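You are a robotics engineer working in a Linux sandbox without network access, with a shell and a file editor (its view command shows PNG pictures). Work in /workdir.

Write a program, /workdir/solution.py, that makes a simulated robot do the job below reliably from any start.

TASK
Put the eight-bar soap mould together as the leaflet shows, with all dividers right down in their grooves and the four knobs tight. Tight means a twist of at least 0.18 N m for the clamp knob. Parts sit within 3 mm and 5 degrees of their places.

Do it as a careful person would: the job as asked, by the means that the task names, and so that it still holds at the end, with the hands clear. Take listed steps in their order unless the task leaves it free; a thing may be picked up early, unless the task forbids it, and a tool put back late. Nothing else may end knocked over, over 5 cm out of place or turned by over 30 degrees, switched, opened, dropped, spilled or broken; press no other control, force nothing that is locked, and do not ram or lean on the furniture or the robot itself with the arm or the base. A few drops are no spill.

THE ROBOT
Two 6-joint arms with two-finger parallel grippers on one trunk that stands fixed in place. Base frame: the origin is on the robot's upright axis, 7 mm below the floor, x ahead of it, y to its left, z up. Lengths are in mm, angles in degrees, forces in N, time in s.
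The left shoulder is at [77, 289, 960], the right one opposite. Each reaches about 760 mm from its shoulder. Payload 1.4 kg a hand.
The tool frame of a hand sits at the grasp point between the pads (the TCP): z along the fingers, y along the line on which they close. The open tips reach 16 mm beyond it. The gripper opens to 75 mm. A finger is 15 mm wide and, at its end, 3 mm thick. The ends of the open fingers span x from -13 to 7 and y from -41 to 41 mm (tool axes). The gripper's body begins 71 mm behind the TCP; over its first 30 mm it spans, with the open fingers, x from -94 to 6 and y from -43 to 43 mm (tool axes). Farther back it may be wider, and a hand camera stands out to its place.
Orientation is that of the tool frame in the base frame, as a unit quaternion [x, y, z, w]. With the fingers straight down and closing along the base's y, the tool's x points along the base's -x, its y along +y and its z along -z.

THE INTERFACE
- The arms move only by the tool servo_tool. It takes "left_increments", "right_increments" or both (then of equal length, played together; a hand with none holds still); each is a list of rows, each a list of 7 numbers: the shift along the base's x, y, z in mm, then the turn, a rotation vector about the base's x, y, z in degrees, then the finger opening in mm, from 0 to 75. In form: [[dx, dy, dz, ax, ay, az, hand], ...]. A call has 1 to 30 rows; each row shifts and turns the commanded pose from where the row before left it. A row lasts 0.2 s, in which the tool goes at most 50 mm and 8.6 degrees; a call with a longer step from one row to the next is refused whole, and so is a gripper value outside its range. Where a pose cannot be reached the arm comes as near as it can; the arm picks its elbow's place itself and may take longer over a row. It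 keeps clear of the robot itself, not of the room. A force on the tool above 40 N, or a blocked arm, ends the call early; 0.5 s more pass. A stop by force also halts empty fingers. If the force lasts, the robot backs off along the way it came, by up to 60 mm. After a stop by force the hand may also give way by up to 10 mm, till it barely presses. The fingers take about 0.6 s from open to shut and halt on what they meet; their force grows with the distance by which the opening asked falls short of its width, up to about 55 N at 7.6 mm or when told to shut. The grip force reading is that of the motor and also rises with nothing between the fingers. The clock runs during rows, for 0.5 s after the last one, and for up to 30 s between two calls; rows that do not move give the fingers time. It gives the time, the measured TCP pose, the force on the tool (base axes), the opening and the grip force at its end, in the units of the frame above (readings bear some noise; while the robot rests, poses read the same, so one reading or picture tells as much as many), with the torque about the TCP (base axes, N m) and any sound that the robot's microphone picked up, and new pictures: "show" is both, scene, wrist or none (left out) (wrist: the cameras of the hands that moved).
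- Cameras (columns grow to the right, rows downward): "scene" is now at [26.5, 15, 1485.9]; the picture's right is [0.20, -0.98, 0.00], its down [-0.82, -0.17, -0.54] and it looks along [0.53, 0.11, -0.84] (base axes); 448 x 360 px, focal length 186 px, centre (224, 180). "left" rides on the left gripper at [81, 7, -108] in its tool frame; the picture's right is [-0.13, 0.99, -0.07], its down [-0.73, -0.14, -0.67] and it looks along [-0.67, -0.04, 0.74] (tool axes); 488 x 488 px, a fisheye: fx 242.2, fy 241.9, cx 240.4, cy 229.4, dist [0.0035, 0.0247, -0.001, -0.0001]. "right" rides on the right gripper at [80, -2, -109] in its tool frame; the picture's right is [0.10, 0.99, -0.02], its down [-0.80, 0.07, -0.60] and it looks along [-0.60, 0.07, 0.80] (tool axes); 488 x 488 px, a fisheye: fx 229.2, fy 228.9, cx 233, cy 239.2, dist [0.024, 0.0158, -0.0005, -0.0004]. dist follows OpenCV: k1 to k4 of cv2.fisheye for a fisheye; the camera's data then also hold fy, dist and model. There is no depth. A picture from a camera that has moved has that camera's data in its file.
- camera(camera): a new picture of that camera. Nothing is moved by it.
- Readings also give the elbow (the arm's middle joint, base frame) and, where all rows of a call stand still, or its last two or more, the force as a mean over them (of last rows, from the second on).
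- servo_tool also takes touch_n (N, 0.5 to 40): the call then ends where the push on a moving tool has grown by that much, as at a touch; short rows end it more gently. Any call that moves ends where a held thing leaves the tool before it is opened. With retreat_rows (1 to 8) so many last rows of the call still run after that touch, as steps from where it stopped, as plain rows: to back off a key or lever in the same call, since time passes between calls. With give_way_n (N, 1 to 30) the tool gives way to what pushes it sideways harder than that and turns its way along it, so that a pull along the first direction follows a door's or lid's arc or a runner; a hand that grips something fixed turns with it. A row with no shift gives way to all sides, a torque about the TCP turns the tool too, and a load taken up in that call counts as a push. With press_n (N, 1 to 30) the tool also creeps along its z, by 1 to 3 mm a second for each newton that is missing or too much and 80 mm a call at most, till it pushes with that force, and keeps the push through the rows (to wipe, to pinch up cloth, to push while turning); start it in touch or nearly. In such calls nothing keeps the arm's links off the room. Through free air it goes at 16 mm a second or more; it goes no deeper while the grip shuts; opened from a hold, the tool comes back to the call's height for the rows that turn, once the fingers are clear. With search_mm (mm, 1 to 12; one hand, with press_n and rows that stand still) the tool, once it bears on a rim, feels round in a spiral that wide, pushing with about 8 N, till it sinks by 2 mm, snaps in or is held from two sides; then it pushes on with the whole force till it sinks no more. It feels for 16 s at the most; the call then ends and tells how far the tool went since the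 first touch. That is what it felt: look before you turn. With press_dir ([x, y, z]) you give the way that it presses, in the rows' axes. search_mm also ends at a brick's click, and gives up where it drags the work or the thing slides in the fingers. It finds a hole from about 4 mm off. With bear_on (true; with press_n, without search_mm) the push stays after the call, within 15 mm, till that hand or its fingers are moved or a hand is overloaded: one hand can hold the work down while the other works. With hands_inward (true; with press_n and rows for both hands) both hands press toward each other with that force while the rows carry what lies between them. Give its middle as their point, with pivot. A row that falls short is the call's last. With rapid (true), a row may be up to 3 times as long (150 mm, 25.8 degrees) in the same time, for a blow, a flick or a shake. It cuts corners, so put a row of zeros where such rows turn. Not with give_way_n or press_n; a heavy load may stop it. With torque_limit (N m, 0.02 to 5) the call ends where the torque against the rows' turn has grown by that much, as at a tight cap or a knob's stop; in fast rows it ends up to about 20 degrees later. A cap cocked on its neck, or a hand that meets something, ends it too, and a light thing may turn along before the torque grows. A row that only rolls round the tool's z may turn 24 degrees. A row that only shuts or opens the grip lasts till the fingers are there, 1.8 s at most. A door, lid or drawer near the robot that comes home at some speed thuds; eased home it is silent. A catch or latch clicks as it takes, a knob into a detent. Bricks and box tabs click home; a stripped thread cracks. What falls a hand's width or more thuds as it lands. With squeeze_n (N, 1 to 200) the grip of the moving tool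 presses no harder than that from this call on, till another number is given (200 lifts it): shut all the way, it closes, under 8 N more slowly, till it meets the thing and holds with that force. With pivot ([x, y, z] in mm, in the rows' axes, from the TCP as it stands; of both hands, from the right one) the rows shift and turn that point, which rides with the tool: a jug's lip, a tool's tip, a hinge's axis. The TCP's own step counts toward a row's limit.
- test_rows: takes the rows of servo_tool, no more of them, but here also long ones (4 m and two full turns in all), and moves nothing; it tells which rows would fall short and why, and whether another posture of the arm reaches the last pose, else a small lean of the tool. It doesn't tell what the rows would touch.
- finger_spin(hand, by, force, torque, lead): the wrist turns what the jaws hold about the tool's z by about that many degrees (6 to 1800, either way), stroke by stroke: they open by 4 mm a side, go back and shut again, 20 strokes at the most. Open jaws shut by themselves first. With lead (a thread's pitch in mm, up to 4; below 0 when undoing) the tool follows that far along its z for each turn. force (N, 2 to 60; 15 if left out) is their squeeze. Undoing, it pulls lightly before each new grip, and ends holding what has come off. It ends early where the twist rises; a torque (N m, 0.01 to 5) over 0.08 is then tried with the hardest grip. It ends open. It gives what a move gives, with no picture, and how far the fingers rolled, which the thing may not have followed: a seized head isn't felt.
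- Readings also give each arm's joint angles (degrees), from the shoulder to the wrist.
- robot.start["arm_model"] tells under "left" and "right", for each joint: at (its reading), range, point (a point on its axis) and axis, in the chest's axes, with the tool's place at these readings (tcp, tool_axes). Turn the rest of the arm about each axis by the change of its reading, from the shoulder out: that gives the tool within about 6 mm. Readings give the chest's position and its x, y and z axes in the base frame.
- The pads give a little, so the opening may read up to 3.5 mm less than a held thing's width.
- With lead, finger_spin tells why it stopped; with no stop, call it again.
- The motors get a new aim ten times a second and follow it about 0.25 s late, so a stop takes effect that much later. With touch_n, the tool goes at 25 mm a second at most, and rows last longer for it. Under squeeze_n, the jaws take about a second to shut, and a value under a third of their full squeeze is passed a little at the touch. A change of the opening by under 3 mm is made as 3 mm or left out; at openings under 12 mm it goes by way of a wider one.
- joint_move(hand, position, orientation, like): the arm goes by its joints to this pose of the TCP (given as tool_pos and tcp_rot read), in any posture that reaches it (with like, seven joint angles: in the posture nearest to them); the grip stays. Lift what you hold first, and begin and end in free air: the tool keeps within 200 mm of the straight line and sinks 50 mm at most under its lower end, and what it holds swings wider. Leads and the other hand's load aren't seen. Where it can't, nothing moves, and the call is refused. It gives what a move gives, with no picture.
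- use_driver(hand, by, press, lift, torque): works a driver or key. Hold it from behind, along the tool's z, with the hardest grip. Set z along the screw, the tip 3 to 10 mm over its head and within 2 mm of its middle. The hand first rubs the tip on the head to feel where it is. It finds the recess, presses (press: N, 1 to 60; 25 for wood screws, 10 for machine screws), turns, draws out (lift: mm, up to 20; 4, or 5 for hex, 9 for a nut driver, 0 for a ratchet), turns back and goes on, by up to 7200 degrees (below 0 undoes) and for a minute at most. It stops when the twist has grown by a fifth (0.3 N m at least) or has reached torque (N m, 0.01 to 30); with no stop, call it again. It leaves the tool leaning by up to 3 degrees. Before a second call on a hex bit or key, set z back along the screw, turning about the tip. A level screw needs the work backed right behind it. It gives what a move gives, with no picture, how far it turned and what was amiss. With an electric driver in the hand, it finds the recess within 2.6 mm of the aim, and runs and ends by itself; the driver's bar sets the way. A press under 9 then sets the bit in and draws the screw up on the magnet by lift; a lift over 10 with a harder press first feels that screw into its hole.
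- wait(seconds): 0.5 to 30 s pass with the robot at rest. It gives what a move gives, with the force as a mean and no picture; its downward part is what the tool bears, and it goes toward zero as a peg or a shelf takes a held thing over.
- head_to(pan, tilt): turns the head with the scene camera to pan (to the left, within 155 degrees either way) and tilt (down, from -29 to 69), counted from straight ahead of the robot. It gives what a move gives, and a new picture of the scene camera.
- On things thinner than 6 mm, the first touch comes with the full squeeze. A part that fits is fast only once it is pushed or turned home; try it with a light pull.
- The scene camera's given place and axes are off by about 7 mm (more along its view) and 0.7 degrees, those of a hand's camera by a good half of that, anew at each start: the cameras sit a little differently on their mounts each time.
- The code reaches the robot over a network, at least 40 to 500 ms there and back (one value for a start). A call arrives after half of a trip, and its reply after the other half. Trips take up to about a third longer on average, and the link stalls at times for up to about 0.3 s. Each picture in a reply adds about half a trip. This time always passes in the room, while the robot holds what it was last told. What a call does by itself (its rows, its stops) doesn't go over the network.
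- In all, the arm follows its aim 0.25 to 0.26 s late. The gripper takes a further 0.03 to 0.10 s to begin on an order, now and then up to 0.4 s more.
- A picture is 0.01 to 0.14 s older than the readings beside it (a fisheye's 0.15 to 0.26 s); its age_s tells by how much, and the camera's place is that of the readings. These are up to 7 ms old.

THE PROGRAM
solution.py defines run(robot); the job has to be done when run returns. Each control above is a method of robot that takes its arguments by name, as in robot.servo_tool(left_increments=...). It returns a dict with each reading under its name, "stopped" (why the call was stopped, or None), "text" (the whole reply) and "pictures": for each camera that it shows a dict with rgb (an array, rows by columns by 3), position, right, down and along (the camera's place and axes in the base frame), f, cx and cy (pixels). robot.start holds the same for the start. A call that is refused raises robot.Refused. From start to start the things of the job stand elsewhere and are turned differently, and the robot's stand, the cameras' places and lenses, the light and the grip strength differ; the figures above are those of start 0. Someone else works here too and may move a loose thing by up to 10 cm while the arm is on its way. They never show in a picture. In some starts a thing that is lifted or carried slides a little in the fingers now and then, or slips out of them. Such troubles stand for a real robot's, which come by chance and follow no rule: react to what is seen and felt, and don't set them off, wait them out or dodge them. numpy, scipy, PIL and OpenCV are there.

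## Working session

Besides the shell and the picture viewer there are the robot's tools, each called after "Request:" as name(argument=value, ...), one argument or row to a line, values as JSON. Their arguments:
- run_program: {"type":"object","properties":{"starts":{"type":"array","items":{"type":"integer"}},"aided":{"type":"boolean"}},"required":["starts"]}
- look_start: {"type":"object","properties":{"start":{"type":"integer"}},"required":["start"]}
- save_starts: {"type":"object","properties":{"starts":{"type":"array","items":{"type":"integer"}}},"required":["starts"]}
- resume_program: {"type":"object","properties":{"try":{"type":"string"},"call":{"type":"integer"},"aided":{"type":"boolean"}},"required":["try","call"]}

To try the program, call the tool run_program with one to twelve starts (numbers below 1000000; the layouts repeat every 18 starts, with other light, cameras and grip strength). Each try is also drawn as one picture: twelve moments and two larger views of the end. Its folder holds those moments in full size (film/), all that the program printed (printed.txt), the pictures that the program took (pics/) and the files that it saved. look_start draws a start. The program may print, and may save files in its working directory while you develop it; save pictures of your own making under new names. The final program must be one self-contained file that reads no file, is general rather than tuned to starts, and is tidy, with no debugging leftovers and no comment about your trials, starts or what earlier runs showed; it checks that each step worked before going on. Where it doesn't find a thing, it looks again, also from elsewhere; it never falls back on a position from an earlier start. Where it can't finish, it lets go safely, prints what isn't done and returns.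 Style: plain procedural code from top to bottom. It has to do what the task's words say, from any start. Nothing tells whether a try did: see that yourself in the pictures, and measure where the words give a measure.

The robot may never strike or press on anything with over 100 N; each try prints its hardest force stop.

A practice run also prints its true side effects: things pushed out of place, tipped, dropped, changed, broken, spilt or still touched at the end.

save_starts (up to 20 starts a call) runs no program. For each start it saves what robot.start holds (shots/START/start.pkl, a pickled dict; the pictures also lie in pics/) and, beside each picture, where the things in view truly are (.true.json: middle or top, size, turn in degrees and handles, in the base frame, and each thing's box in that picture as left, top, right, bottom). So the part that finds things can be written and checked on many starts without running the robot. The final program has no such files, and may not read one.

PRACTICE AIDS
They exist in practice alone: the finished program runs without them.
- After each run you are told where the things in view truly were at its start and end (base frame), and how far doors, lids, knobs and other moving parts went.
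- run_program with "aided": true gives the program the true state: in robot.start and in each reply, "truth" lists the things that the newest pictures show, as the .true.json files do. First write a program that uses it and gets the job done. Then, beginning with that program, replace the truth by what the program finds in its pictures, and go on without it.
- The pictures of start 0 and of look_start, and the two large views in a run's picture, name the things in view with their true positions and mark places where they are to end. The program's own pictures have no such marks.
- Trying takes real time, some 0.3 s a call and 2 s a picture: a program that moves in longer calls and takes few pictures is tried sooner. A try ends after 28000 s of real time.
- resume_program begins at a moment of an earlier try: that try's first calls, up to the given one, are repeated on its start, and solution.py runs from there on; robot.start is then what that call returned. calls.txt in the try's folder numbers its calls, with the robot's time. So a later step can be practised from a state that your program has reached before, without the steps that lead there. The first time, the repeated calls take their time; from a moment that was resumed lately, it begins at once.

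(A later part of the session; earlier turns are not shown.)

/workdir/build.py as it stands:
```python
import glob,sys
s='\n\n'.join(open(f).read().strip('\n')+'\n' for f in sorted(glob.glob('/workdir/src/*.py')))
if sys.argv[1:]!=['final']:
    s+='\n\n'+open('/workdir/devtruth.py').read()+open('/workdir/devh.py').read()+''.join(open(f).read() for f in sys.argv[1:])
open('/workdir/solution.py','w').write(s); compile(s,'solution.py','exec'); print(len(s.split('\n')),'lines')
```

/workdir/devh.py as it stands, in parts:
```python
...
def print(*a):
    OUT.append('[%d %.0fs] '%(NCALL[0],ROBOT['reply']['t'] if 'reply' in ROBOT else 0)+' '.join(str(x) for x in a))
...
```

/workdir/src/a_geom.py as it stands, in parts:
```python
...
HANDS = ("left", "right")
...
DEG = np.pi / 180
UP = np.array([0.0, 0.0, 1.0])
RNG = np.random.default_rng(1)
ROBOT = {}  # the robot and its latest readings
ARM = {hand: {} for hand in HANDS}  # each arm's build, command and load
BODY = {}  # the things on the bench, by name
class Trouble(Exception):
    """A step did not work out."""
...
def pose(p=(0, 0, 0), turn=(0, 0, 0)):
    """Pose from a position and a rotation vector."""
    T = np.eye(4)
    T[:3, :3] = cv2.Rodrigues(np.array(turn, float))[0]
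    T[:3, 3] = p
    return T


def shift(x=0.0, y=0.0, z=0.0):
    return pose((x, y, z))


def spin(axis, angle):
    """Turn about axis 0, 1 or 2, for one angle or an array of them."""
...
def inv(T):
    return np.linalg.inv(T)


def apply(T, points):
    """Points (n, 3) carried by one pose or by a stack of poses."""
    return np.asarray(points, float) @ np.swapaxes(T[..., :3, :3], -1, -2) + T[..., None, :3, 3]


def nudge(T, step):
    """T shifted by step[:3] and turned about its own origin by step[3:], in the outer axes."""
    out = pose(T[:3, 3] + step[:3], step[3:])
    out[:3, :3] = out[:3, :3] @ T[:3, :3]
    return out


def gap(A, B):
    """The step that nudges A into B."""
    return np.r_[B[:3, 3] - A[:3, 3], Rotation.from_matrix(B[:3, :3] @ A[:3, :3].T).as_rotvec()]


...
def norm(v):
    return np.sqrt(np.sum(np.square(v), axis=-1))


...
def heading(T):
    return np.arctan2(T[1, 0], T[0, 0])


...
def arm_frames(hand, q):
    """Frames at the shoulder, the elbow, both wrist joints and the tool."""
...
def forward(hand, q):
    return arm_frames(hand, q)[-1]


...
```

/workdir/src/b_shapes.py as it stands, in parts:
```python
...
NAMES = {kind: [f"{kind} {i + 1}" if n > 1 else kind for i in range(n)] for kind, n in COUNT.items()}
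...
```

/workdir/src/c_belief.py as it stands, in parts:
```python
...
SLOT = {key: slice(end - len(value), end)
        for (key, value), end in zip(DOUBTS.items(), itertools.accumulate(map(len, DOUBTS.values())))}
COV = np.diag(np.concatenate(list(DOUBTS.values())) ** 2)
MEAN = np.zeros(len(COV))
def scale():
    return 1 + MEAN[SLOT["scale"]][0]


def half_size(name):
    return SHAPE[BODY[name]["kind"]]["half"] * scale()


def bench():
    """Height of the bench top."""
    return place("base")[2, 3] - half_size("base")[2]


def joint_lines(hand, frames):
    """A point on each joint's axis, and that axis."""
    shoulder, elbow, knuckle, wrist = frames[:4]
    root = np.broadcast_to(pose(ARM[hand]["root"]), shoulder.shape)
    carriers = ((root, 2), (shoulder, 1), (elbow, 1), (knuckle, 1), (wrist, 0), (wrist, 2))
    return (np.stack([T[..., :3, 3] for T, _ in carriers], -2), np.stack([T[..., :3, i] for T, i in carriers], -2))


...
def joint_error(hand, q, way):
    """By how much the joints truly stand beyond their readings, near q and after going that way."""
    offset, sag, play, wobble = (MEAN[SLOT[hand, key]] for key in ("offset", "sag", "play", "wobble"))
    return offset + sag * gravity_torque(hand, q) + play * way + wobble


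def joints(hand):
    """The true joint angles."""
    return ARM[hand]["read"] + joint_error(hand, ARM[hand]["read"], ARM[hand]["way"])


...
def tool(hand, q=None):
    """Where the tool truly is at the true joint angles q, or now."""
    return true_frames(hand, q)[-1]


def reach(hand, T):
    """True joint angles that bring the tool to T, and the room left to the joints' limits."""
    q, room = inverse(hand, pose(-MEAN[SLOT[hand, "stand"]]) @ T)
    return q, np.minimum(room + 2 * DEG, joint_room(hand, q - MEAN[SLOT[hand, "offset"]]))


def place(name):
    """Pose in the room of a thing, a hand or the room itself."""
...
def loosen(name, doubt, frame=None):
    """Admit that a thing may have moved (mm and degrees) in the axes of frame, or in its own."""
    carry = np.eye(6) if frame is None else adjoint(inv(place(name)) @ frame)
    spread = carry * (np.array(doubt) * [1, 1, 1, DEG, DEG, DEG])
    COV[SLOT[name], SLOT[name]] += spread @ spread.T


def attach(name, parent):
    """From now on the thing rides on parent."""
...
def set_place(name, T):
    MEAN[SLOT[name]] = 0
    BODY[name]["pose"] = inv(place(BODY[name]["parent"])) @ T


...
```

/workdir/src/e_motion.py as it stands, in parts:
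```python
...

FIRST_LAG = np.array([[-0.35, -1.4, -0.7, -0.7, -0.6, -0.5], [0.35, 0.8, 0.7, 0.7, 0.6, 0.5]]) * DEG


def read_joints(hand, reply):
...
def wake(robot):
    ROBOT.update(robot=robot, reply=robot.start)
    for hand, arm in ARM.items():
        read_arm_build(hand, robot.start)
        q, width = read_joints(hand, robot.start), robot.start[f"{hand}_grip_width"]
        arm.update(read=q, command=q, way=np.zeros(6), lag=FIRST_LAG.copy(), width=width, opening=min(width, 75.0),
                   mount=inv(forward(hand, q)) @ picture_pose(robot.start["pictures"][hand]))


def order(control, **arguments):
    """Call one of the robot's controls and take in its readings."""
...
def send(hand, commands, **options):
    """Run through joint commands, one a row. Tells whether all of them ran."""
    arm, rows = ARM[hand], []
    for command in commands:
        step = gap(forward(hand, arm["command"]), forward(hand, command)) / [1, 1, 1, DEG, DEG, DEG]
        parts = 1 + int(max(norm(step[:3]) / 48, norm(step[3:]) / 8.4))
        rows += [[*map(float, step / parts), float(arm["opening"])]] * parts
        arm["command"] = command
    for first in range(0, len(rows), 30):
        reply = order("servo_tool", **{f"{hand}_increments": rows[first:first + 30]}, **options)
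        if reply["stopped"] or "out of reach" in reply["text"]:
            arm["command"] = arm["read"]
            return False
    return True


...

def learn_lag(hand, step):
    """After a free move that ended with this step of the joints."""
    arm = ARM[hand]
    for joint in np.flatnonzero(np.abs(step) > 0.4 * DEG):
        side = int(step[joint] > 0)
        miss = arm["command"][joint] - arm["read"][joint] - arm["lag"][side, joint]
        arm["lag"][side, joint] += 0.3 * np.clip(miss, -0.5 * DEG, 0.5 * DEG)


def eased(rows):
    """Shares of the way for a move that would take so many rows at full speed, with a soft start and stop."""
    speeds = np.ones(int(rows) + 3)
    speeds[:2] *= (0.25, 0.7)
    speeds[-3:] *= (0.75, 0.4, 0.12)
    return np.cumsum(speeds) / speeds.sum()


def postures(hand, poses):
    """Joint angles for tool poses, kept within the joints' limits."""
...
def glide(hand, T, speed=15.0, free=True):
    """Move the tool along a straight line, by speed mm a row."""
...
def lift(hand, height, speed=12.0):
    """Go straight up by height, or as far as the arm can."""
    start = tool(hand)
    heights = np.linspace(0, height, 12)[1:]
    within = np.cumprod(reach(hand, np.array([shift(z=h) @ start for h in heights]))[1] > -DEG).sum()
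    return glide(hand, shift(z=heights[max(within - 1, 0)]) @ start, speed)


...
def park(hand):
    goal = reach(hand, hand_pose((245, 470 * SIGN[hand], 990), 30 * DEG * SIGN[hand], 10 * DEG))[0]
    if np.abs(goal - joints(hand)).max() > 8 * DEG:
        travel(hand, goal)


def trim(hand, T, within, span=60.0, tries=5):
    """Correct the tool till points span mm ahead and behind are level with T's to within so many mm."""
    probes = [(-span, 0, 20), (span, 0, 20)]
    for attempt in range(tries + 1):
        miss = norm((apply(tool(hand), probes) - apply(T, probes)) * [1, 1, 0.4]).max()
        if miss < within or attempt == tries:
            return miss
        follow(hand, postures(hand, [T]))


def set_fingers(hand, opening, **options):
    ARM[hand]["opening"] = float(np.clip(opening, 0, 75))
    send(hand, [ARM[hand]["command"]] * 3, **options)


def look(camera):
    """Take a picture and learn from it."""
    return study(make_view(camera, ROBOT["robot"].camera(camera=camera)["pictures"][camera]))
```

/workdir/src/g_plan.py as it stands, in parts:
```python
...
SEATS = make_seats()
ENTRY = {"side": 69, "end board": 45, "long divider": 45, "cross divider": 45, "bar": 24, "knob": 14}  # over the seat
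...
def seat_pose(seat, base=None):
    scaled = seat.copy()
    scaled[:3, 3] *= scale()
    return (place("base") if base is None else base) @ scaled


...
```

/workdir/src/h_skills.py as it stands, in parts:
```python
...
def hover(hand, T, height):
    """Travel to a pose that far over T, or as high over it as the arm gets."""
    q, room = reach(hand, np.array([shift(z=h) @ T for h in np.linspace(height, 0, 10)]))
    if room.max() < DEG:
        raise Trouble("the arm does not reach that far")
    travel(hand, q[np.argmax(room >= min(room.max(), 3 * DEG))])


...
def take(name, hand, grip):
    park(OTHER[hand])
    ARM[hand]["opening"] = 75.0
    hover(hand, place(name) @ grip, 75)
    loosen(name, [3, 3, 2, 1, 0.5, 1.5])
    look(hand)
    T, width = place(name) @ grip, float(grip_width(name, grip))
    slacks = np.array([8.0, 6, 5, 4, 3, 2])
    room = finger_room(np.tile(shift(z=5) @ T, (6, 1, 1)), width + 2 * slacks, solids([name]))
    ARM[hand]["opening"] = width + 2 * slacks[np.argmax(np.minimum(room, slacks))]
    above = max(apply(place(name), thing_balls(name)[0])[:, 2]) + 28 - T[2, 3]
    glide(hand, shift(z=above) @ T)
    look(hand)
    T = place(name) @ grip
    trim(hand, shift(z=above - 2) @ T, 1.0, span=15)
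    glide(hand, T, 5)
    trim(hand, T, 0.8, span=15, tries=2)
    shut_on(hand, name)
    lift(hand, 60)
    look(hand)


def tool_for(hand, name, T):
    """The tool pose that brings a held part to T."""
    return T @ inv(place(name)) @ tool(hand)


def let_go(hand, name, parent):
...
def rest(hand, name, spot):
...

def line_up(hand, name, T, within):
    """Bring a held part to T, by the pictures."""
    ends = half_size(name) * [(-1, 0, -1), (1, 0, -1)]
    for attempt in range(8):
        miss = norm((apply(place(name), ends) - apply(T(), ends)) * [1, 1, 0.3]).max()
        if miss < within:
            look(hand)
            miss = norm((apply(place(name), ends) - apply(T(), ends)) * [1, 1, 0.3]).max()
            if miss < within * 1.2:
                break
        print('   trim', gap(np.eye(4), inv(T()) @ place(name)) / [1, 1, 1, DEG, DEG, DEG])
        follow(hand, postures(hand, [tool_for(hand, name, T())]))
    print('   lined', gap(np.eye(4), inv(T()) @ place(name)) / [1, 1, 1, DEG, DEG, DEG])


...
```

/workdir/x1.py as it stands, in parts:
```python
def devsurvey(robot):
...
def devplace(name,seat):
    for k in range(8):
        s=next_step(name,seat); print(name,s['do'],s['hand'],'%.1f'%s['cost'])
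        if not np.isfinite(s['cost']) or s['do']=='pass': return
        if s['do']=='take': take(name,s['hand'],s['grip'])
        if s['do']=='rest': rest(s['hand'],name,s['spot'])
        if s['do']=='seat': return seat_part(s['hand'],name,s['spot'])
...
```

```bash
cd /workdir && cat runs/011_*/out.txt | cut -c1-170
```

```text
[11 34s] (1, 2, 0.3, 12) [-1.   0.2 -0.9 -0.8 -0.4  2.8 -1.   1.4  0.6] [0.6 0.6 0.9 0.7 1.4 2.3 1.8 0.8 1.3]
[20 79s] (1, 3, 0.5, 16) [-1.1  0.5 -1.2  0.4 -0.1  2.9 -0.8 -0.8 -0.6] [1.2 0.9 1.1 1.4 1.5 3.2 2.1 1.1 1.2]
[29 115s] (2, 1.6, 0.3, 16) [-0.7  0.4  0.   0.7  0.5 -0.9  2.7 -1.4 -0.3] [0.7 0.2 0.9 0.5 1.3 1.7 1.3 0.6 0.9]
[38 172s] (2, 1.5, 0.3, 28) [ 0.6  1.2  0.   2.4  3.2 -5.2  5.4 -2.  -3. ] [0.7 0.8 1.1 1.2 1.2 3.  2.8 0.8 1.3]
[51 235s] (1, 2.2, 0.5, 28) [-0.   1.6 -0.4  2.3  2.1 -2.3  3.9 -1.1 -3.3] [1.  0.6 0.6 1.1 1.3 2.1 1.4 0.8 1.5]
[60 276s] (1, 4, 1, 12) [-0.2  1.3  0.8  1.8  0.2 -2.1  4.3 -1.4 -3.3] [0.9 0.5 0.6 0.9 1.6 2.8 2.  1.2 1.4]
[60 276s] real 210 cpu 1
[11 35s] (1, 2, 0.3, 12) [-0.2 -0.5 -1.1 -0.7  2.9 -2.1  1.6 -0.1  0.5] [0.8 0.8 0.8 1.1 1.4 2.1 0.6 1.1 1.2]
[20 81s] (1, 3, 0.5, 16) [ 0.5 -0.8 -0.5 -0.8  2.9 -3.5  1.7 -0.2 -1.2] [0.8 0.5 0.8 0.7 2.2 3.6 2.5 1.2 0.8]
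[29 117s] (2, 1.6, 0.3, 16) [ 0.6  0.6  0.2  1.3  4.6 -7.7  7.3 -0.9 -2.2] [0.5 0.8 1.2 1.  1.7 2.2 2.1 1.4 1.8]
[38 176s] (2, 1.5, 0.3, 28) [  2.    0.8  -0.5   2.4   8.7 -12.6   9.5  -1.5  -4.2] [0.7 0.8 0.9 0.9 1.4 2.5 1.7 0.5 1. ]
[51 239s] (1, 2.2, 0.5, 28) [  2.7   1.    0.2   2.9   9.1 -14.9  10.7  -1.2  -4.4] [0.5 0.6 1.1 0.6 1.5 2.7 1.8 0.7 1.1]
[60 282s] (1, 4, 1, 12) [  1.9   0.6   0.7   1.6   6.4 -11.9   9.5  -0.4  -4.9] [1.4 0.5 1.6 1.2 0.9 3.8 2.7 1.3 1.5]
[62 284s]   look l bae:0.92/492 en1:0.48/138 en2:0.41/87 cr1:0.46/69 cr2:0.36/92 cr3:0.34/64 
[64 289s]   look l bae:0.92/553 en1:0.41/100 si1:0.24/96 si2:0.18/94 lor:0.29/66 ba1:0.21/62 
[69 300s]   look l bae:0.76/371 si2:0.33/307 si1:0.43/127 en1:0.30/104 loy:0.55/67 
[69 300s] base [533.4 145.1] -80.46845811662361 [-4.7 -3.1  0.8 -1.1 -5.5 -0.4]
[71 305s]   look l bae:0.70/445 si2:0.28/323 si1:0.40/154 en1:0.36/116 loy:0.62/69 lor:0.33/61 
[71 305s] base [523.1 149.6] -76.46920585393067 [-21.4  -3.9  11.9  -0.8  -7.9  -0.3]
[73 310s]   look l bae:0.66/464 si2:0.56/330 si1:0.44/157 en1:0.20/128 lor:0.35/75 loy:0.54/74 
[73 310s] base [516.7 150.7] -73.18294123799308 [-34.8  -7.4  19.8  -1.1 -11.4  -0. ]
[75 317s]   look l si2:0.73/238 si1:0.62/182 lor:0.36/95 ba1:0.63/73 loy:0.66/64 bae:0.65/210 en1:0.16/132 en2:0.38/81 cr1:0.85/67 
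[75 317s] base [517.5 149.6] -72.61507562338531 [-118.    -1.1    2.7   -0.1    0.7   -0.5]
[79 326s] real 257 cpu 6
```

```bash
cd /workdir && python - <<'E'
s=open('src/e_motion.py').read()
s=s.replace('''0.6, 0.5]]) * DEG
''','''0.6, 0.5]]) * DEG
STIFFNESS = np.array([80, 80, 80, 11, 11, 11.0])  # N m a radian
''')
s=s.replace('''arm.update(read=q, command=q, way=np.zeros(6), lag=FIRST_LAG.copy(), width=width, opening=min(width, 75.0),
''','''arm.update(read=q, command=q, sent=forward(hand, q), way=np.zeros(6), lag=FIRST_LAG.copy(),
                   droop=FIRST_LAG.mean(0), width=width, opening=min(width, 75.0),
''')
a=s.index('    for command in commands:'); b=s.index('def learn_lag')
s=s[:a]+'''    units = np.array([1, 1, 1, DEG, DEG, DEG])
    for command in commands:
        step = gap(arm["sent"], forward(hand, command)) / units
        parts = 1 + int(max(norm(step[:3]) / 48, norm(step[3:]) / 8.4))
        step = np.round(step / parts, 1)
        rows += [[*map(float, step), float(arm["opening"])]] * parts
        arm.update(command=command, sent=nudge(arm["sent"], step * parts * units))
    for first in range(0, len(rows), 30):
        reply = order("servo_tool", **{f"{hand}_increments": rows[first:first + 30]}, **options)
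        if reply["stopped"] or "out of reach" in reply["text"]:
            arm.update(command=arm["read"], sent=forward(hand, arm["read"]))
            return False
    return True


def bend_for(hand, q, force):
    """By how much the commands must lead the joints for the tool to push with that force."""
    frames = arm_frames(hand, q)
    points, axes = joint_lines(hand, frames)
    return np.cross(axes, frames[-1][..., None, :3, 3] - points) @ np.asarray(force, float) / 1000 / STIFFNESS


def follow(hand, path, extra=0.0, **options):
    """Go through true joint angles, one set a row, and come to rest. extra is added to the commands."""
    arm = ARM[hand]
    last, way = joints(hand), arm["way"]
    lead = np.clip(arm["command"] - arm["read"], *arm["lag"])
    commands = []
    for q in path:
        moving, rising = np.abs(q - last) > 0.12 * DEG, q > last
        moving |= (q - last) * way > 0
        way = np.where(moving, np.where(rising, 1, -1), way)
        lead = np.where(moving, np.where(rising, arm["lag"][1], arm["lag"][0]), lead)
        last = np.where(moving, q, last)
        commands.append(last - joint_error(hand, last - MEAN[SLOT[hand, "offset"]], way) + lead)
    commands = np.array(commands) + extra
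    return send(hand, [*commands, commands[-1]], **options)


def tremble(hand, path, sizes, extra=0.0):
    """Go through true joint angles with a tremor, of these sizes against the lag, that keeps the joints free."""
    arm = ARM[hand]
    swing = np.diff(FIRST_LAG, axis=0)[0] / 2 * [RNG.choice((-1, 1)), 1, -1, 1, RNG.choice((-1, 1)), 1]
    middle = path - joint_error(hand, path - MEAN[SLOT[hand, "offset"]], 0) + arm["droop"] + extra
    done = send(hand, [*(middle + np.outer(sizes * (-1.0) ** np.arange(len(path)), swing)), middle[-1]])
    arm["way"] = np.zeros(6)
    slot = SLOT[hand, "wobble"]
    COV[slot, slot] += np.diag(0.25 * MEAN[SLOT[hand, "play"]] ** 2)
    return done


def ease_to(hand, T):
    """Bring the tool to a pose close by with a fading tremor, and learn from what is left."""
    q = postures(hand, [T])
    tremble(hand, np.repeat(q, 10, 0), np.linspace(1.8, 0.4, 10))
    ARM[hand]["droop"] += 0.6 * np.clip(q[0] - joints(hand), -DEG, DEG)


'''+s[b:]
s=s.replace('''        follow(hand, postures(hand, [T]))
''','''        ease_to(hand, T)
''').replace('span=60.0, tries=5','span=15.0, tries=3')
open('src/e_motion.py','w').write(s)
s=open('src/h_skills.py').read()
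a=s.index('def line_up')
s=s[:a]+'''def line_up(hand, name, goal, within):
    """Bring a held part to goal(), by the pictures."""
    ends = half_size(name) * [(-1, 0, -1), (1, 0, -1)]
    for attempt in range(5):
        ease_to(hand, tool_for(hand, name, goal()))
        if attempt % 2 == 0:
            look(hand)
        print('   trim', gap(np.eye(4), inv(goal()) @ place(name)) / [1, 1, 1, DEG, DEG, DEG])
        if norm((apply(place(name), ends) - apply(goal(), ends)) * [1, 1, 0.4]).max() < within:
            break


def feel_down(hand, name, T, top, bottom, size, tremor, force=0.0, rows=29):
    """Lower a held part from top to bottom mm over T, trembling and circling by up to size mm."""
    k = np.arange(1, rows + 1)
    swell = size * np.minimum(k / (0.7 * rows), 1) * np.minimum((rows - k) / 3, 1)
    twist = np.sin(k * 0.95) * 0.6 / max(half_size(name)[0], 80)
    steps = np.c_[0.7 * np.sin(k * 0.55), np.cos(k * 0.55), 0 * k, 0 * k, 0 * k, twist] * swell[:, None]
    grip = inv(place(name)) @ tool(hand)
    path = postures(hand, [shift(z=z) @ T @ pose(step[:3], step[3:]) @ grip
                           for z, step in zip(np.linspace(top, bottom, rows), steps)])
    push = bend_for(hand, path, -force * UP) * np.minimum(2 * k / rows, 1)[:, None]
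    tremble(hand, path, tremor * np.minimum((rows + 1 - k) / 4, 1), push)


def seat_part(hand, name, spot):
    on_base, entry = inv(place("base")) @ spot, ENTRY[BODY[name]["kind"]] * scale()

    def over(height):
        return shift(z=height) @ place("base") @ on_base

    def height(s=''):
        print('   at', s, gap(np.eye(4), inv(over(0)) @ place(name)) / [1, 1, 1, DEG, DEG, DEG], 'entry %.1f' % entry, ROBOT['reply'][hand + '_force'])
        return place(name)[2, 3] - over(0)[2, 3]

    hover(hand, tool_for(hand, name, over(entry + 12)), 35)
    loosen(name, [2, 0.2, 2, 0.2, 2, 0.2], tool(hand))
    look(hand)
    for attempt in range(5):
        glide(hand, tool_for(hand, name, over(entry + 8)), 8)
        loosen(name, [0.2, 0.1, 0.2, 0.1, 0.6, 0.1], tool(hand))
        line_up(hand, name, lambda: over(entry + 6), 1.3)
        if BODY[name]["kind"] == "knob":
            return screw_on(hand, name, over, height)
        tremor = RNG.choice([1.0, 1.4, 1.8])
        feel_down(hand, name, over(entry), 3, -9, 2.0, tremor)
        if height(f'enter{attempt} {tremor}') < entry - 4:
            break
        loosen(name, [1, 0.2, 1, 0.2, 2, 0.2], tool(hand))
    else:
        raise Trouble("no entry")
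    feel_down(hand, name, over(0), entry - 9, -3, 0.5, 1.2, rows=int(6 + entry / 4))
    for force in (4, 8, 14):
        now = height('down')
        if now < 1.2:
            break
        feel_down(hand, name, over(0), now, 0, 1.0, 1.2, force, rows=12)
    height('end')
    follow(hand, [joints(hand)])
    loosen(name, [1, 0.3, 1, 0.5, 2, 0.5], tool(hand))
    let_go(hand, name, "base")
    height('free')
'''
s=s.replace('''    trim(hand, shift(z=above - 2) @ T, 1.0, span=15)
''','''    trim(hand, shift(z=above - 2) @ T, 1.5)
''').replace('''    trim(hand, T, 0.8, span=15, tries=2)
''','''    trim(hand, T, 1.2, tries=1)
''')
open('src/h_skills.py','w').write(s)
E
cat > x3.py <<'E'
NK=[0]
def screw_on(hand,name,over,height):
    entry=14*scale(); NK[0]+=1
    feel_down(hand,name,over(entry),3,-8,2.0,1.2); height('on'); loosen(name,[1,.3,1,1,5,1],tool(hand)); look(hand); height('seen')
    grip=inv(place(name))@tool(hand)
    if NK[0]==1:
        for k in range(6):
            r=order('finger_spin',hand=hand,by=360,force=12,torque=.25,lead=1.5); ARM[hand].update(command=ARM[hand]['read'],sent=forward(hand,ARM[hand]['read']),opening=ARM[hand]['width'])
            if k==0: attach(name,'base'); set_place(name,over(entry-3))
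            loosen(name,[1,1,3,2,2,0]); look(hand); height('spun'); print('   tcp',gap(over(0),tool(hand))[:3],ARM[hand]['width'],[t['centre'][2] for t in TRUE if 'knob' in t['name'] and t['centre'][2]>bench()+50])
            if 'tight' in r['text'] or 'rose' in r['text']: break
    else:
        A=np.arange(-180,181,5)*DEG
        for k in range(14):
            h=place(name)[2,3]-over(0)[2,3]
            P=lambda a,dz=0:over(h+dz)@spin(2,a)@grip
            ok=reach(hand,P(A))[1]>4*DEG; lab=ndimage.label(ok)[0]; rng=A[lab==lab[36]]; hi=min(rng[-1],90*DEG); lo=max(rng[0],-90*DEG)
            if k:
                follow(hand,postures(hand,P(a0+(hi-a0)*eased((hi-a0)/DEG/8)))); ease_to(hand,P(hi)); set_fingers(hand,0,squeeze_n=10); set_fingers(hand,0)
            else: hi=0
            w=ARM[hand]['width']
            follow(hand,postures(hand,P(hi+(lo-hi)*eased((hi-lo)/DEG/8),-3)),torque_limit=.2)
            D=inv(over(h))@tool(hand)@inv(grip); a0=heading(D); r=ROBOT['reply']
            print('   stroke',int(hi/DEG),int(lo/DEG),'got %.1f'%(a0/DEG),D[:3,3],w,ARM[hand]['width'],r[hand+'_wrist_torque'],r[hand+'_force'])
            if k==0: attach(name,'base')
            set_fingers(hand,42); set_place(name,over(h)); loosen(name,[1,1,2,2,2,0]); look(hand); height('spun'); print('   ',[t['centre'][2] for t in TRUE if 'knob' in t['name'] and t['centre'][2]>bench()+50])
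            if r['stopped'] or a0-lo>5*DEG: break
    set_fingers(hand,50,squeeze_n=200); lift(hand,50)
def devrun(robot):
    MEAN[SLOT['scale']]=robot.start['truth'][0]['size'][0]/303-1
    devsurvey(robot)
    for kind in ('side','bar'):
        for n,seat in zip(NAMES[kind],SEATS[kind]): devplace(n,seat)
    S=sorted(SEATS['knob'],key=lambda s:norm(seat_pose(s)[:2,3]-ARM['right']['root'][:2]))
    for n,seat in zip(['knob 2','knob 3'],S): devplace(n,seat)
    for h in HANDS: park(h)
E
python build.py x1.py x3.py
```

```text
1496 lines
```

Request:
run_program(
  starts=[0,2,1],
  aided=true,
)

```text
start 0: the program ran to its end; ended at 1148 s after 327 calls; force stops 0; side effects: none; picture: runs/012_start0/film.png
truly, at the start (base frame, mm): mould base middle [423.0, 66.0, 791.0], turned -88.0 degrees; grooved side middle [404.0, 344.0, 777.0], turned -162.0 degrees; clamp bar middle [396.0, 487.0, 760.0], turned -73.0 degrees; grooved side middle [418.0, 302.0, 777.0], turned -162.0 degrees; clamp bar middle [377.0, 426.0, 760.0], turned -77.0 degrees; long divider middle [391.0, 385.0, 777.0], turned -162.0 degrees; end board middle [476.0, -158.0, 777.0], turned 98.0 degrees; end board middle [482.0, -201.0, 777.0], turned 98.0 degrees; cross divider middle [490.0, -259.0, 777.0], turned -175.0 degrees; cross divider middle [495.0, -287.0, 777.0], turned -172.0 degrees; cross divider middle [488.0, -318.0, 777.0], turned -169.0 degrees; clamp knob middle [308.0, -156.0, 757.0], turned 25.0 degrees; clamp knob middle [369.0, -229.0, 764.0], turned -92.0 degrees; clamp knob middle [373.0, -281.0, 764.0], turned 162.0 degrees; clamp knob middle [357.0, -353.0, 764.0], turned -157.0 degrees; long parts board middle [390.0, 386.0, 759.0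], turned -72.0 degrees
truly, at the end (base frame, mm): mould base middle [424.0, 63.0, 791.0], turned -88.0 degrees; grooved side middle [334.0, 60.0, 790.0], turned -88.0 degrees; clamp bar middle [419.0, 191.0, 817.0], turned -88.0 degrees; grooved side middle [514.0, 67.0, 790.0], turned 92.0 degrees; clamp bar middle [429.0, -65.0, 817.0], turned -88.0 degrees; long divider middle [391.0, 385.0, 777.0], turned -162.0 degrees; end board middle [476.0, -158.0, 777.0], turned 98.0 degrees; end board middle [482.0, -201.0, 777.0], turned 98.0 degrees; cross divider middle [490.0, -259.0, 777.0], turned -175.0 degrees; cross divider middle [495.0, -287.0, 777.0], turned -172.0 degrees; cross divider middle [488.0, -318.0, 777.0], turned -169.0 degrees; clamp knob middle [308.0, -156.0, 757.0], turned 25.0 degrees; clamp knob middle [339.0, -68.0, 837.0], turned -89.0 degrees; clamp knob middle [519.0, -62.0, 832.0], turned -42.0 degrees; clamp knob middle [357.0, -353.0, 764.0], turned -157.0 degrees; long parts board middle [390.0, 386.0, 759.0], turned -72.0 degrees
[322 1137s]     [837.0, 832.0]
[327 1148s] real 2152 cpu 46

start 2: the program ran to its end; ended at 352 s after 148 calls; force stops 0; side effects: bm clamp1 was dropped, not set down; picture: runs/012_start2/film.png
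truly, at the start (base frame, mm): mould base middle [338.0, 20.0, 781.0], turned -83.0 degrees; grooved side middle [329.0, 319.0, 768.0], turned -179.0 degrees; clamp bar middle [326.0, 448.0, 752.0], turned 86.0 degrees; grooved side middle [335.0, 268.0, 768.0], turned 179.0 degrees; clamp bar middle [338.0, 392.0, 752.0], turned 89.0 degrees; long divider middle [337.0, 351.0, 768.0], turned 179.0 degrees; end board middle [372.0, -184.0, 768.0], turned 106.0 degrees; end board middle [383.0, -224.0, 768.0], turned 106.0 degrees; cross divider middle [394.0, -264.0, 768.0], turned -164.0 degrees; cross divider middle [405.0, -303.0, 768.0], turned -164.0 degrees; cross divider middle [416.0, -343.0, 768.0], turned 29.0 degrees; clamp knob middle [246.0, -206.0, 755.0], turned 64.0 degrees; clamp knob middle [257.0, -276.0, 755.0], turned -148.0 degrees; clamp knob middle [287.0, -312.0, 755.0], turned 150.0 degrees; clamp knob middle [276.0, -417.0, 751.0], turned -70.0 degrees; short parts board middle [366.0, -270.0, 751.0], turned -74.0 degrees
truly, at the end (base frame, mm): mould base middle [338.0, 20.0, 781.0], turned -83.0 degrees; grooved side middle [254.0, 9.0, 780.0], turned -83.0 degrees; clamp bar middle [322.0, 141.0, 806.0], turned 98.0 degrees; grooved side middle [424.0, 32.0, 780.0], turned 97.0 degrees; clamp bar middle [406.0, 199.0, 744.0], turned 102.0 degrees; long divider middle [337.0, 351.0, 768.0], turned 179.0 degrees; end board middle [372.0, -184.0, 768.0], turned 106.0 degrees; end board middle [383.0, -224.0, 768.0], turned 106.0 degrees; cross divider middle [394.0, -264.0, 768.0], turned -164.0 degrees; cross divider middle [405.0, -303.0, 768.0], turned -164.0 degrees; cross divider middle [416.0, -343.0, 768.0], turned 29.0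 degrees; clamp knob middle [246.0, -206.0, 755.0], turned 64.0 degrees; clamp knob middle [257.0, -276.0, 755.0], turned -148.0 degrees; clamp knob middle [287.0, -312.0, 755.0], turned 150.0 degrees; clamp knob middle [276.0, -417.0, 751.0], turned -70.0 degrees; soap mould leaflet middle [624.0, 23.0, 872.0], turned -88.0 degrees
  travel(hand, q[np.argmax(room >= min(room.max(), 3 * DEG))])
    ~~~~~~^^^^^^^^^^^^^^^^^^^^^^^^^^^^^^^^^^^^^^^^^^^^^^^^^^^^^^
  File "solution.py", line 999, in travel
    raise Trouble("the arm was stopped on its way")
<run_path>.Trouble: the arm was stopped on its way

[148 352s] real 485 cpu 35

start 1: the program ran to its end; ended at 412 s after 173 calls; force stops 0; side effects: bm clamp1 is still touched; picture: runs/012_start1/film.png
truly, at the start (base frame, mm): mould base middle [430.0, 41.0, 787.0], turned 76.0 degrees; grooved side middle [566.0, 286.0, 774.0], turned -1.0 degrees; clamp bar middle [538.0, 446.0, 757.0], turned 97.0 degrees; grooved side middle [529.0, 243.0, 774.0], turned -179.0 degrees; clamp bar middle [520.0, 375.0, 757.0], turned 90.0 degrees; long divider middle [536.0, 337.0, 774.0], turned 178.0 degrees; end board middle [504.0, -187.0, 774.0], turned 80.0 degrees; end board middle [497.0, -228.0, 774.0], turned -101.0 degrees; cross divider middle [467.0, -261.0, 774.0], turned 154.0 degrees; cross divider middle [483.0, -311.0, 774.0], turned 170.0 degrees; cross divider middle [487.0, -338.0, 774.0], turned 169.0 degrees; clamp knob middle [376.0, -161.0, 761.0], turned 126.0 degrees; clamp knob middle [352.0, -195.0, 761.0], turned -55.0 degrees; clamp knob middle [359.0, -283.0, 761.0], turned 73.0 degrees; clamp knob middle [266.0, -326.0, 753.0], turned -42.0 degrees; long parts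 board middle [536.0, 338.0, 756.0], turned -92.0 degrees
truly, at the end (base frame, mm): mould base middle [431.0, 41.0, 787.0], turned 76.0 degrees; grooved side middle [515.0, 20.0, 786.0], turned 77.0 degrees; clamp bar middle [402.0, -80.0, 813.0], turned 77.0 degrees; grooved side middle [346.0, 62.0, 786.0], turned -104.0 degrees; clamp bar middle [522.0, 148.0, 834.0], turned 77.0 degrees; long divider middle [536.0, 337.0, 774.0], turned 178.0 degrees; end board middle [504.0, -187.0, 774.0], turned 80.0 degrees; end board middle [497.0, -228.0, 774.0], turned -101.0 degrees; cross divider middle [467.0, -261.0, 774.0], turned 154.0 degrees; cross divider middle [483.0, -311.0, 774.0], turned 170.0 degrees; cross divider middle [487.0, -338.0, 774.0], turned 169.0 degrees; clamp knob middle [376.0, -161.0, 761.0], turned 126.0 degrees; clamp knob middle [352.0, -195.0, 761.0], turned -55.0 degrees; clamp knob middle [359.0, -283.0, 761.0], turned 73.0 degrees; clamp knob middle [266.0, -326.0, 753.0], turned -42.0 degrees; long parts board middle [536.0, 338.0, 756.0], turned -92.0 degrees
ne 1410, in g
    print(f.__name__,*[x for x in a if isinstance(x,str)]); return f(*a,**k)
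                                                                   ~^^^^^^^^
  File "solution.py", line 1364, in seat_part
    raise Trouble("no entry")
<run_path>.Trouble: no entry

[173 412s] real 607 cpu 30
```

```bash
cd /workdir; sed -n '/take knob 2/,$p' runs/012_start0/out.txt | grep -v "look [lrs] .*[0-9] $" | sed -E 's/look ([lr]) .* (held)/look \1 \2/' | cut -c1-260 | head -75; echo; grep -B6 -A1 '!!' runs/012_start2/out.txt | cut -c1-250; cat runs/012_start[12]/out.txt | grep -E "  at |trim|seat_part" | cut -c1-110 | tail -72 | head -62
```

```text
[172 372s] take knob 2 right
[183 393s]   look r held [ 0.  -0.3  9.6  0.   0.1 -0. ] w29.8
[183 393s] knob 2 seat right 0.0
[183 393s] seat_part right knob 2
[185 397s]   look r held [-0.1 -0.4  9.1  0.  -0.6 -0. ] w29.8
[188 402s]   look r held [ 0.1 -0.4  8.9  0.  -0.7 -0. ] w29.8
[188 402s]    trim [-1.  -1.1 -0.7 -0.5  0.2  0.3]
[189 406s]    trim [ 0.7  0.3  0.3  0.1 -0.1  0.1]
[190 412s]    at on [-1.   0.5  8.   0.2  0.1 -0.2] entry 14.0 [2.2, 0.8, 0.1]
[191 412s]   look r held [ 0.1 -0.4  8.9  0.  -0.7 -0. ] w29.8
[191 412s]    at seen [-0.5 -0.   7.8  0.1  0.1 -0.3] entry 14.0 [2.2, 0.8, 0.1]
[192 412s] !! finger_spin None ['fingers rolled: 32.0', 'strokes: 3']
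[193 474s]    at spun [ 0.4 -1.6  9.8 -0.5 -1.1  0.1] entry 14.0 [-0.2, -0.7, 3.0]
[193 474s]    tcp [-4.9  5.6  6.7] 74.8 [837.0]
[194 474s] !! finger_spin None ['fingers rolled: 3.0', 'strokes: 3']
[195 545s]    at spun [ 1.  -1.5  9.6 -0.4 -0.2  0.1] entry 14.0 [-0.9, -0.5, 0.3]
[195 545s]    tcp [ 0.7  7.1 20.3] 74.6 [837.0]
[196 545s] !! finger_spin None ['fingers rolled: 3.0', 'strokes: 3']
[197 620s]    at spun [ 1.1 -1.7  8.7 -0.4 -0.2  0.1] entry 14.0 [-1.2, 0.2, 0.7]
[197 620s]    tcp [-0.7  6.3  9.1] 74.6 [837.0]
[198 620s] !! finger_spin None ['fingers rolled: 3.0', 'strokes: 3']
[199 688s]    at spun [ 1.6 -1.6  7.5  0.   0.8  0.1] entry 14.0 [-0.3, -1.0, 2.1]
[199 688s]    tcp [3.3 8.  8.9] 74.6 [837.0]
[200 688s] !! finger_spin None ['fingers rolled: 2.0', 'strokes: 2']
[201 752s]    at spun [ 2.8 -0.4  8.   0.1  0.5  0.1] entry 14.0 [0.8, 0.1, -0.7]
[201 752s]    tcp [ 2.1  9.1 14.3] 75.0 [837.0]
[202 752s] !! finger_spin None ['fingers rolled: 2.0', 'strokes: 2']
[203 815s]    at spun [ 3.7 -0.3  8.1  0.2  0.6  0.1] entry 14.0 [-0.9, 0.1, 0.6]
[203 815s]    tcp [3.3 7.5 8.1] 74.6 [837.0]
[205 819s] knob 3 take right 0.1
[205 819s] take knob 3 right
[218 844s]   look r held [ -0.1  -0.1  11.5   0.  -16.4  -0. ] w28.8
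[218 844s] knob 3 seat right 0.0
[218 844s] seat_part right knob 3
[220 847s]   look r held [ -0.2  -0.2  11.5   0.  -17.2  -0. ] w28.8
[223 853s]   look r held [ -0.1  -0.2  11.3   0.  -17.3  -0. ] w28.8
[223 853s]    trim [-1.8 -2.1  5.1 -0.   0.1 -0.2]
[224 856s]    trim [-2.1  0.3 -4.1 -0.3  0.4  0.1]
[226 859s]   look r held [ -0.1  -0.3  11.3   0.  -17.4  -0. ] w28.8
[226 859s]    trim [-0.6 -0.8  2.  -0.1 -0.1  0.1]
[227 866s]    at on [ 4.7  0.3 11.4  0.4 -1.   0.1] entry 14.0 [-3.8, -1.4, 0.0]
[228 866s]   look r held [ -0.1  -0.3  11.2   0.1 -17.6  -0. ] w28.8
[228 866s]    at seen [ 5.   1.  12.2  0.4 -0.9  0.1] entry 14.0 [-3.8, -1.4, 0.0]
[229 869s]    stroke 0 -59 got -60.8 [ 4.9  2.  -2.3] 28.8 28.8 [0.05, 0.0, 0.04] [-3.3, -3.1, -1.5]
[231 872s]    at spun [-0.   0.3 11.6  0.2 -0.2 -0.1] entry 14.0 [0.5, -0.8, -0.2]
[231 872s]     [837.0, 837.0]
[236 890s]    stroke 90 -59 got -60.5 [5.6 1.3 0.1] 29.4 29.4 [0.01, -0.07, 0.06] [-4.1, -3.1, 0.7]
[238 891s]    at spun [-0.6 -0.1 11.2 -0.1 -0.6  0. ] entry 14.0 [-4.3, -2.4, -0.1]
[238 891s]     [837.0, 837.0]
[243 909s]    stroke 90 -59 got -60.4 [ 4.1  2.1 -4.5] 29.8 29.8 [0.02, 0.05, 0.04] [-2.4, -3.2, -0.7]
[245 911s]    at spun [-0.   0.1 11.4  0.2  0.3  0. ] entry 14.0 [-0.1, -0.7, 0.9]
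[245 911s]     [837.0, 836.0]
[250 930s]    stroke 90 -59 got -60.1 [ 3.5  2.2 -4.7] 29.6 29.8 [-0.02, 0.08, 0.06] [-2.2, -2.1, 0.0]
[252 931s]    at spun [-0.3 -0.4 10.8  0.9 -0.3  0. ] entry 14.0 [-0.8, -1.0, 1.2]
[252 931s]     [837.0, 836.0]
[257 951s]    stroke 90 -59 got -60.3 [ 2.2  0.2 -5.2] 29.5 29.4 [0.04, -0.07, 0.09] [-4.6, -3.7, 0.9]
[259 952s]    at spun [ 0.3  0.1 10.6  0.3 -0.5  0. ] entry 14.0 [-4.0, -2.0, -1.2]
[259 952s]     [837.0, 835.0]
[264 970s]    stroke 90 -59 got -60.3 [ 1.3  0.2 -3.2] 29.5 29.4 [-0.06, 0.01, 0.04] [-6.1, -4.4, -1.0]
[266 973s]    at spun [ 0.2  0.1 10.4 -0.3  0.4  0. ] entry 14.0 [-0.4, -1.2, -0.6]
[266 973s]     [837.0, 835.0]
[271 993s]    stroke 90 -59 got -60.5 [ 2.5 -0.3  1.8] 29.4 29.4 [0.04, 0.0, 0.04] [4.9, 0.6, 1.2]
[273 994s]    at spun [ 0.5 -0.5 10.8 -0.1  0.1  0. ] entry 14.0 [0.9, -0.3, -0.3]
[273 994s]     [837.0, 835.0]
[278 1014s]    stroke 90 -59 got -60.3 [ 2.4 -0.9  3.4] 29.2 29.2 [0.03, -0.08, 0.03] [-4.3, -3.0, 1.3]
[280 1015s]    at spun [-0.1 -0.  11.9  0.   0.2  0. ] entry 14.0 [-4.4, -2.4, -0.4]
[280 1015s]     [837.0, 834.0]
[285 1034s]    stroke 90 -59 got -60.8 [ 1.8 -1.7 -2.3] 29.2 29.3 [0.08, -0.11, 0.1] [-4.5, -4.1, -0.1]
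[287 1035s]    at spun [ 0.3 -0.4 11.5  0.9  1.3  0. ] entry 14.0 [-4.5, -3.0, -0.6]
[287 1035s]     [837.0, 834.0]
[292 1054s]    stroke 90 -59 got -60.2 [ 2.  -1.8 -0.2] 29.2 29.2 [0.08, -0.08, 0.09] [-4.5, -3.9, -0.1]
[294 1055s]    at spun [ 0.6 -0.1 11.2  1.  -0.3  0. ] entry 14.0 [-5.0, -3.0, -0.5]
[294 1055s]     [837.0, 833.0]
[299 1074s]    stroke 90 -59 got -60.3 [ 2.8 -0.9 -0.6] 29.3 29.3 [-0.05, 0.14, 0.08] [7.7, 3.4, 5.2]
[301 1075s]    at spun [ 0.1 -0.  11.7  0.3 -0.1  0. ] entry 14.0 [2.6, 0.2, 0.6]

[136 327s] take bar 2 left
[138 331s]   look l bae:0.53/170 ba1:0.85/110 si2:0.60/167 lor:0.86/217 loy:0.99/73 ba2:0.99/148 
[140 334s]   look l bae:0.68/120 ba1:0.72/83 si2:0.74/121 ba2:0.99/147 lor:0.96/127 loy:1.00/63 
[147 348s]   look l bae:0.60/158 ba1:0.79/101 si2:0.60/161 lor:0.92/155 loy:0.99/70 ba2:0.88/106 held [ 1.4  0.2 14.1 -0.  -8.5  0. ] w29.4
[147 348s] bar 2 seat left 0.0
[147 348s] seat_part left bar 2
[148 348s] !! servo_tool stopped in row 8 (left hand): the held thing left the tool; the commanded pose is now the measured one ['heard: thud', 'stopped in row 8 (left hand): the held thing left the tool; the commanded pose is now the measured one']
[148 352s] Traceback (most recent call last):
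[72 169s]    at enter0 1.8 [-0.1  0.1 59.  -0.  -0.   0.2] entry 66.7 [1.1, 0.4, -0.6]
[73 174s]    at down [ 0.9 -0.4  8.  -0.1 -0.2 -0.1] entry 66.7 [-1.1, -0.4, -0.3]
[74 178s]    at down [-0.8  0.7 -1.3  0.2  0.2  0.1] entry 66.7 [-0.1, 0.1, 2.9]
[74 178s]    at end [-0.8  0.7 -1.3  0.2  0.2  0.1] entry 66.7 [-0.1, 0.1, 2.9]
[79 185s]    at free [-0.   0.7 -0.7 -0.3 -0.3  0.1] entry 66.7 [3.1, 0.7, -1.3]
[89 206s] seat_part left side 2
[96 220s]    trim [-1.  -1.5 -3.4 -0.5  0.1 -0. ]
[97 223s]    trim [-1.3 -1.6 -1.6 -0.5  0.2 -0. ]
[99 226s]    trim [-1.  -0.1 -1.1 -0.2 -0.  -0.1]
[100 233s]    at enter0 1.4 [ 1.3 -1.  59.8  0.  -0.2  0.2] entry 66.7 [-1.8, 1.7, -1.3]
[101 239s]    at down [ 1.7 -0.   4.5  0.1  0.   0.1] entry 66.7 [-1.0, 0.2, 0.6]
[102 242s]    at down [ 1.1 -1.9  0.7  0.  -0.1  0.2] entry 66.7 [-2.6, 0.4, 1.2]
[102 242s]    at end [ 1.1 -1.9  0.7  0.  -0.1  0.2] entry 66.7 [-2.6, 0.4, 1.2]
[107 248s]    at free [ 0.5 -0.9  0.2 -0.2  0.3  0.2] entry 66.7 [1.6, -0.9, -1.1]
[119 273s] seat_part left bar 1
[125 285s]    trim [-1.2  1.1 -2.4  0.2  0.4 -0.1]
[126 289s]    trim [-0.2  0.6 -0.7  0.1 -0.1 -0.1]
[127 296s]    at enter0 1.8 [ 1.  -0.7 15.7 -0.3  0.   0.2] entry 23.2 [0.1, -1.3, -1.2]
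[128 299s]    at down [-0.2 -1.1  1.8 -0.6 -0.3  0. ] entry 23.2 [-0.6, 1.0, -0.7]
[129 302s]    at down [-0.   0.4  1.3 -0.2  0.   0.2] entry 23.2 [1.7, -1.8, 1.1]
[130 306s]    at down [-0.7 -0.6  0.  -0.1  0.2  0.2] entry 23.2 [1.9, -1.3, 7.2]
[130 306s]    at end [-0.7 -0.6  0.  -0.1  0.2  0.2] entry 23.2 [1.9, -1.3, 7.2]
[135 312s]    at free [-0.1 -0.1  1.4 -0.1  0.7  0.2] entry 23.2 [1.0, -0.9, 0.7]
[146 332s] seat_part left bar 2
[151 341s]    trim [-0.9 -0.5 -1.2 -0.   0.4 -0.1]
[152 345s]    trim [ 0.2 -0.2 -0.2  0.  -0.2  0.1]
[153 352s]    at enter0 1.4 [ 5.8  0.1 21.7  0.2 -1.2  0.2] entry 23.2 [-0.2, -0.1, 1.2]
[156 356s]    trim [-1.1  0.7  0.6  0.1  1.1 -0.2]
[157 360s]    trim [-0.4  0.  -0.1  0.1  0.1 -0.1]
[158 367s]    at enter1 1.8 [ 5.1 -0.7 19.5 -0.3 -1.1  0.2] entry 23.2 [-0.5, 0.8, 0.6]
[161 371s]    trim [-2.3  0.1 -1.   0.1  0.2  0.1]
[162 375s]    trim [ 0.6  0.4 -0.3 -0.  -0.3 -0.2]
[163 382s]    at enter2 1.0 [ 2.8 -0.4 19.6 -0.  -0.7  0.3] entry 23.2 [0.8, 0.0, 0.5]
[166 386s]    trim [-0.2 -0.3  1.2 -0.  -1.3  0.1]
[167 390s]    trim [-0.6 -0.5  0.3 -0.   0.1 -0.1]
[168 397s]    at enter3 1.0 [ 3.4  0.3 20.2  0.  -0.8  0.2] entry 23.2 [0.0, 0.2, 1.2]
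[171 401s]    trim [ 1.2  1.5  1.2  0.1 -0.2  0.1]
[172 405s]    trim [ 0.5  0.4 -1.4  0.1 -0.2  0.1]
[173 412s]    at enter4 1.8 [ 3.4 -0.3 19.6  0.1 -0.8  0.1] entry 23.2 [0.4, 1.1, 1.2]
    if s['do']=='seat': return seat_part(s['hand'],name,s['spot'])
  File "solution.py", line 1364, in seat_part
[60 144s] seat_part left side 1
[67 164s]    trim [-1.5  0.1 -3.2 -0.   0.2  0. ]
[68 168s]    trim [ 0.9 -1.3 -1.6 -0.2  0.  -0.2]
[70 171s]    trim [-1.   0.5  0.1 -0.  -0.2  0.1]
[71 178s]    at enter0 1.0 [ 0.3  1.  59.1 -0.  -0.1  0.3] entry 65.6 [0.0, -1.7, -1.0]
[72 184s]    at down [ 1.7  1.1  4.   0.1 -0.4 -0. ] entry 65.6 [-0.9, -0.5, -0.4]
[73 187s]    at down [ 1.5  0.6  2.1 -0.1 -0.3 -0. ] entry 65.6 [-0.4, -0.9, 5.2]
[74 190s]    at down [ 1.6  0.6  1.8 -0.1 -0.1 -0. ] entry 65.6 [0.5, -0.2, 8.3]
[75 194s]    at end [ 2.2 -1.2  1.  -0.2 -0.3 -0.2] entry 65.6 [-0.9, 0.7, 11.8]
[80 201s]    at free [ 0.2  0.3  1.2 -0.2 -0.3 -0.1] entry 65.6 [0.2, -0.1, -1.6]
[92 226s] seat_part left side 2
[97 237s]    trim [ 0.5  1.3 -4.2  0.4 -0.2 -0.1]
[98 241s]    trim [-1.1  0.4 -0.9  0.1  0.3 -0. ]
[100 244s]    trim [ 1.  -0.4 -0.2  0.2 -0.1  0.1]
[101 251s]    at enter0 1.4 [ 0.7 -0.6 58.7 -0.4  0.   0.1] entry 65.6 [-3.5, 2.8, -1.6]
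[102 257s]    at down [-0.7 -0.8  1.7 -0.2  0.1 -0. ] entry 65.6 [-2.6, 2.1, -0.3]
[103 260s]    at down [ 0.7 -0.2 -1.6 -0.1 -0.4  0.1] entry 65.6 [-4.0, 3.2, 1.2]
[103 260s]    at end [ 0.7 -0.2 -1.6 -0.1 -0.4  0.1] entry 65.6 [-4.0, 3.2, 1.2]
[108 267s]    at free [ 0.6 -0.8 -1.4 -0.2  0.2  0.2] entry 65.6 [-0.1, 0.0, -0.3]
[120 289s] seat_part left bar 1
[125 299s]    trim [ 1.6  1.4  0.9  0.5 -0.   0.2]
```

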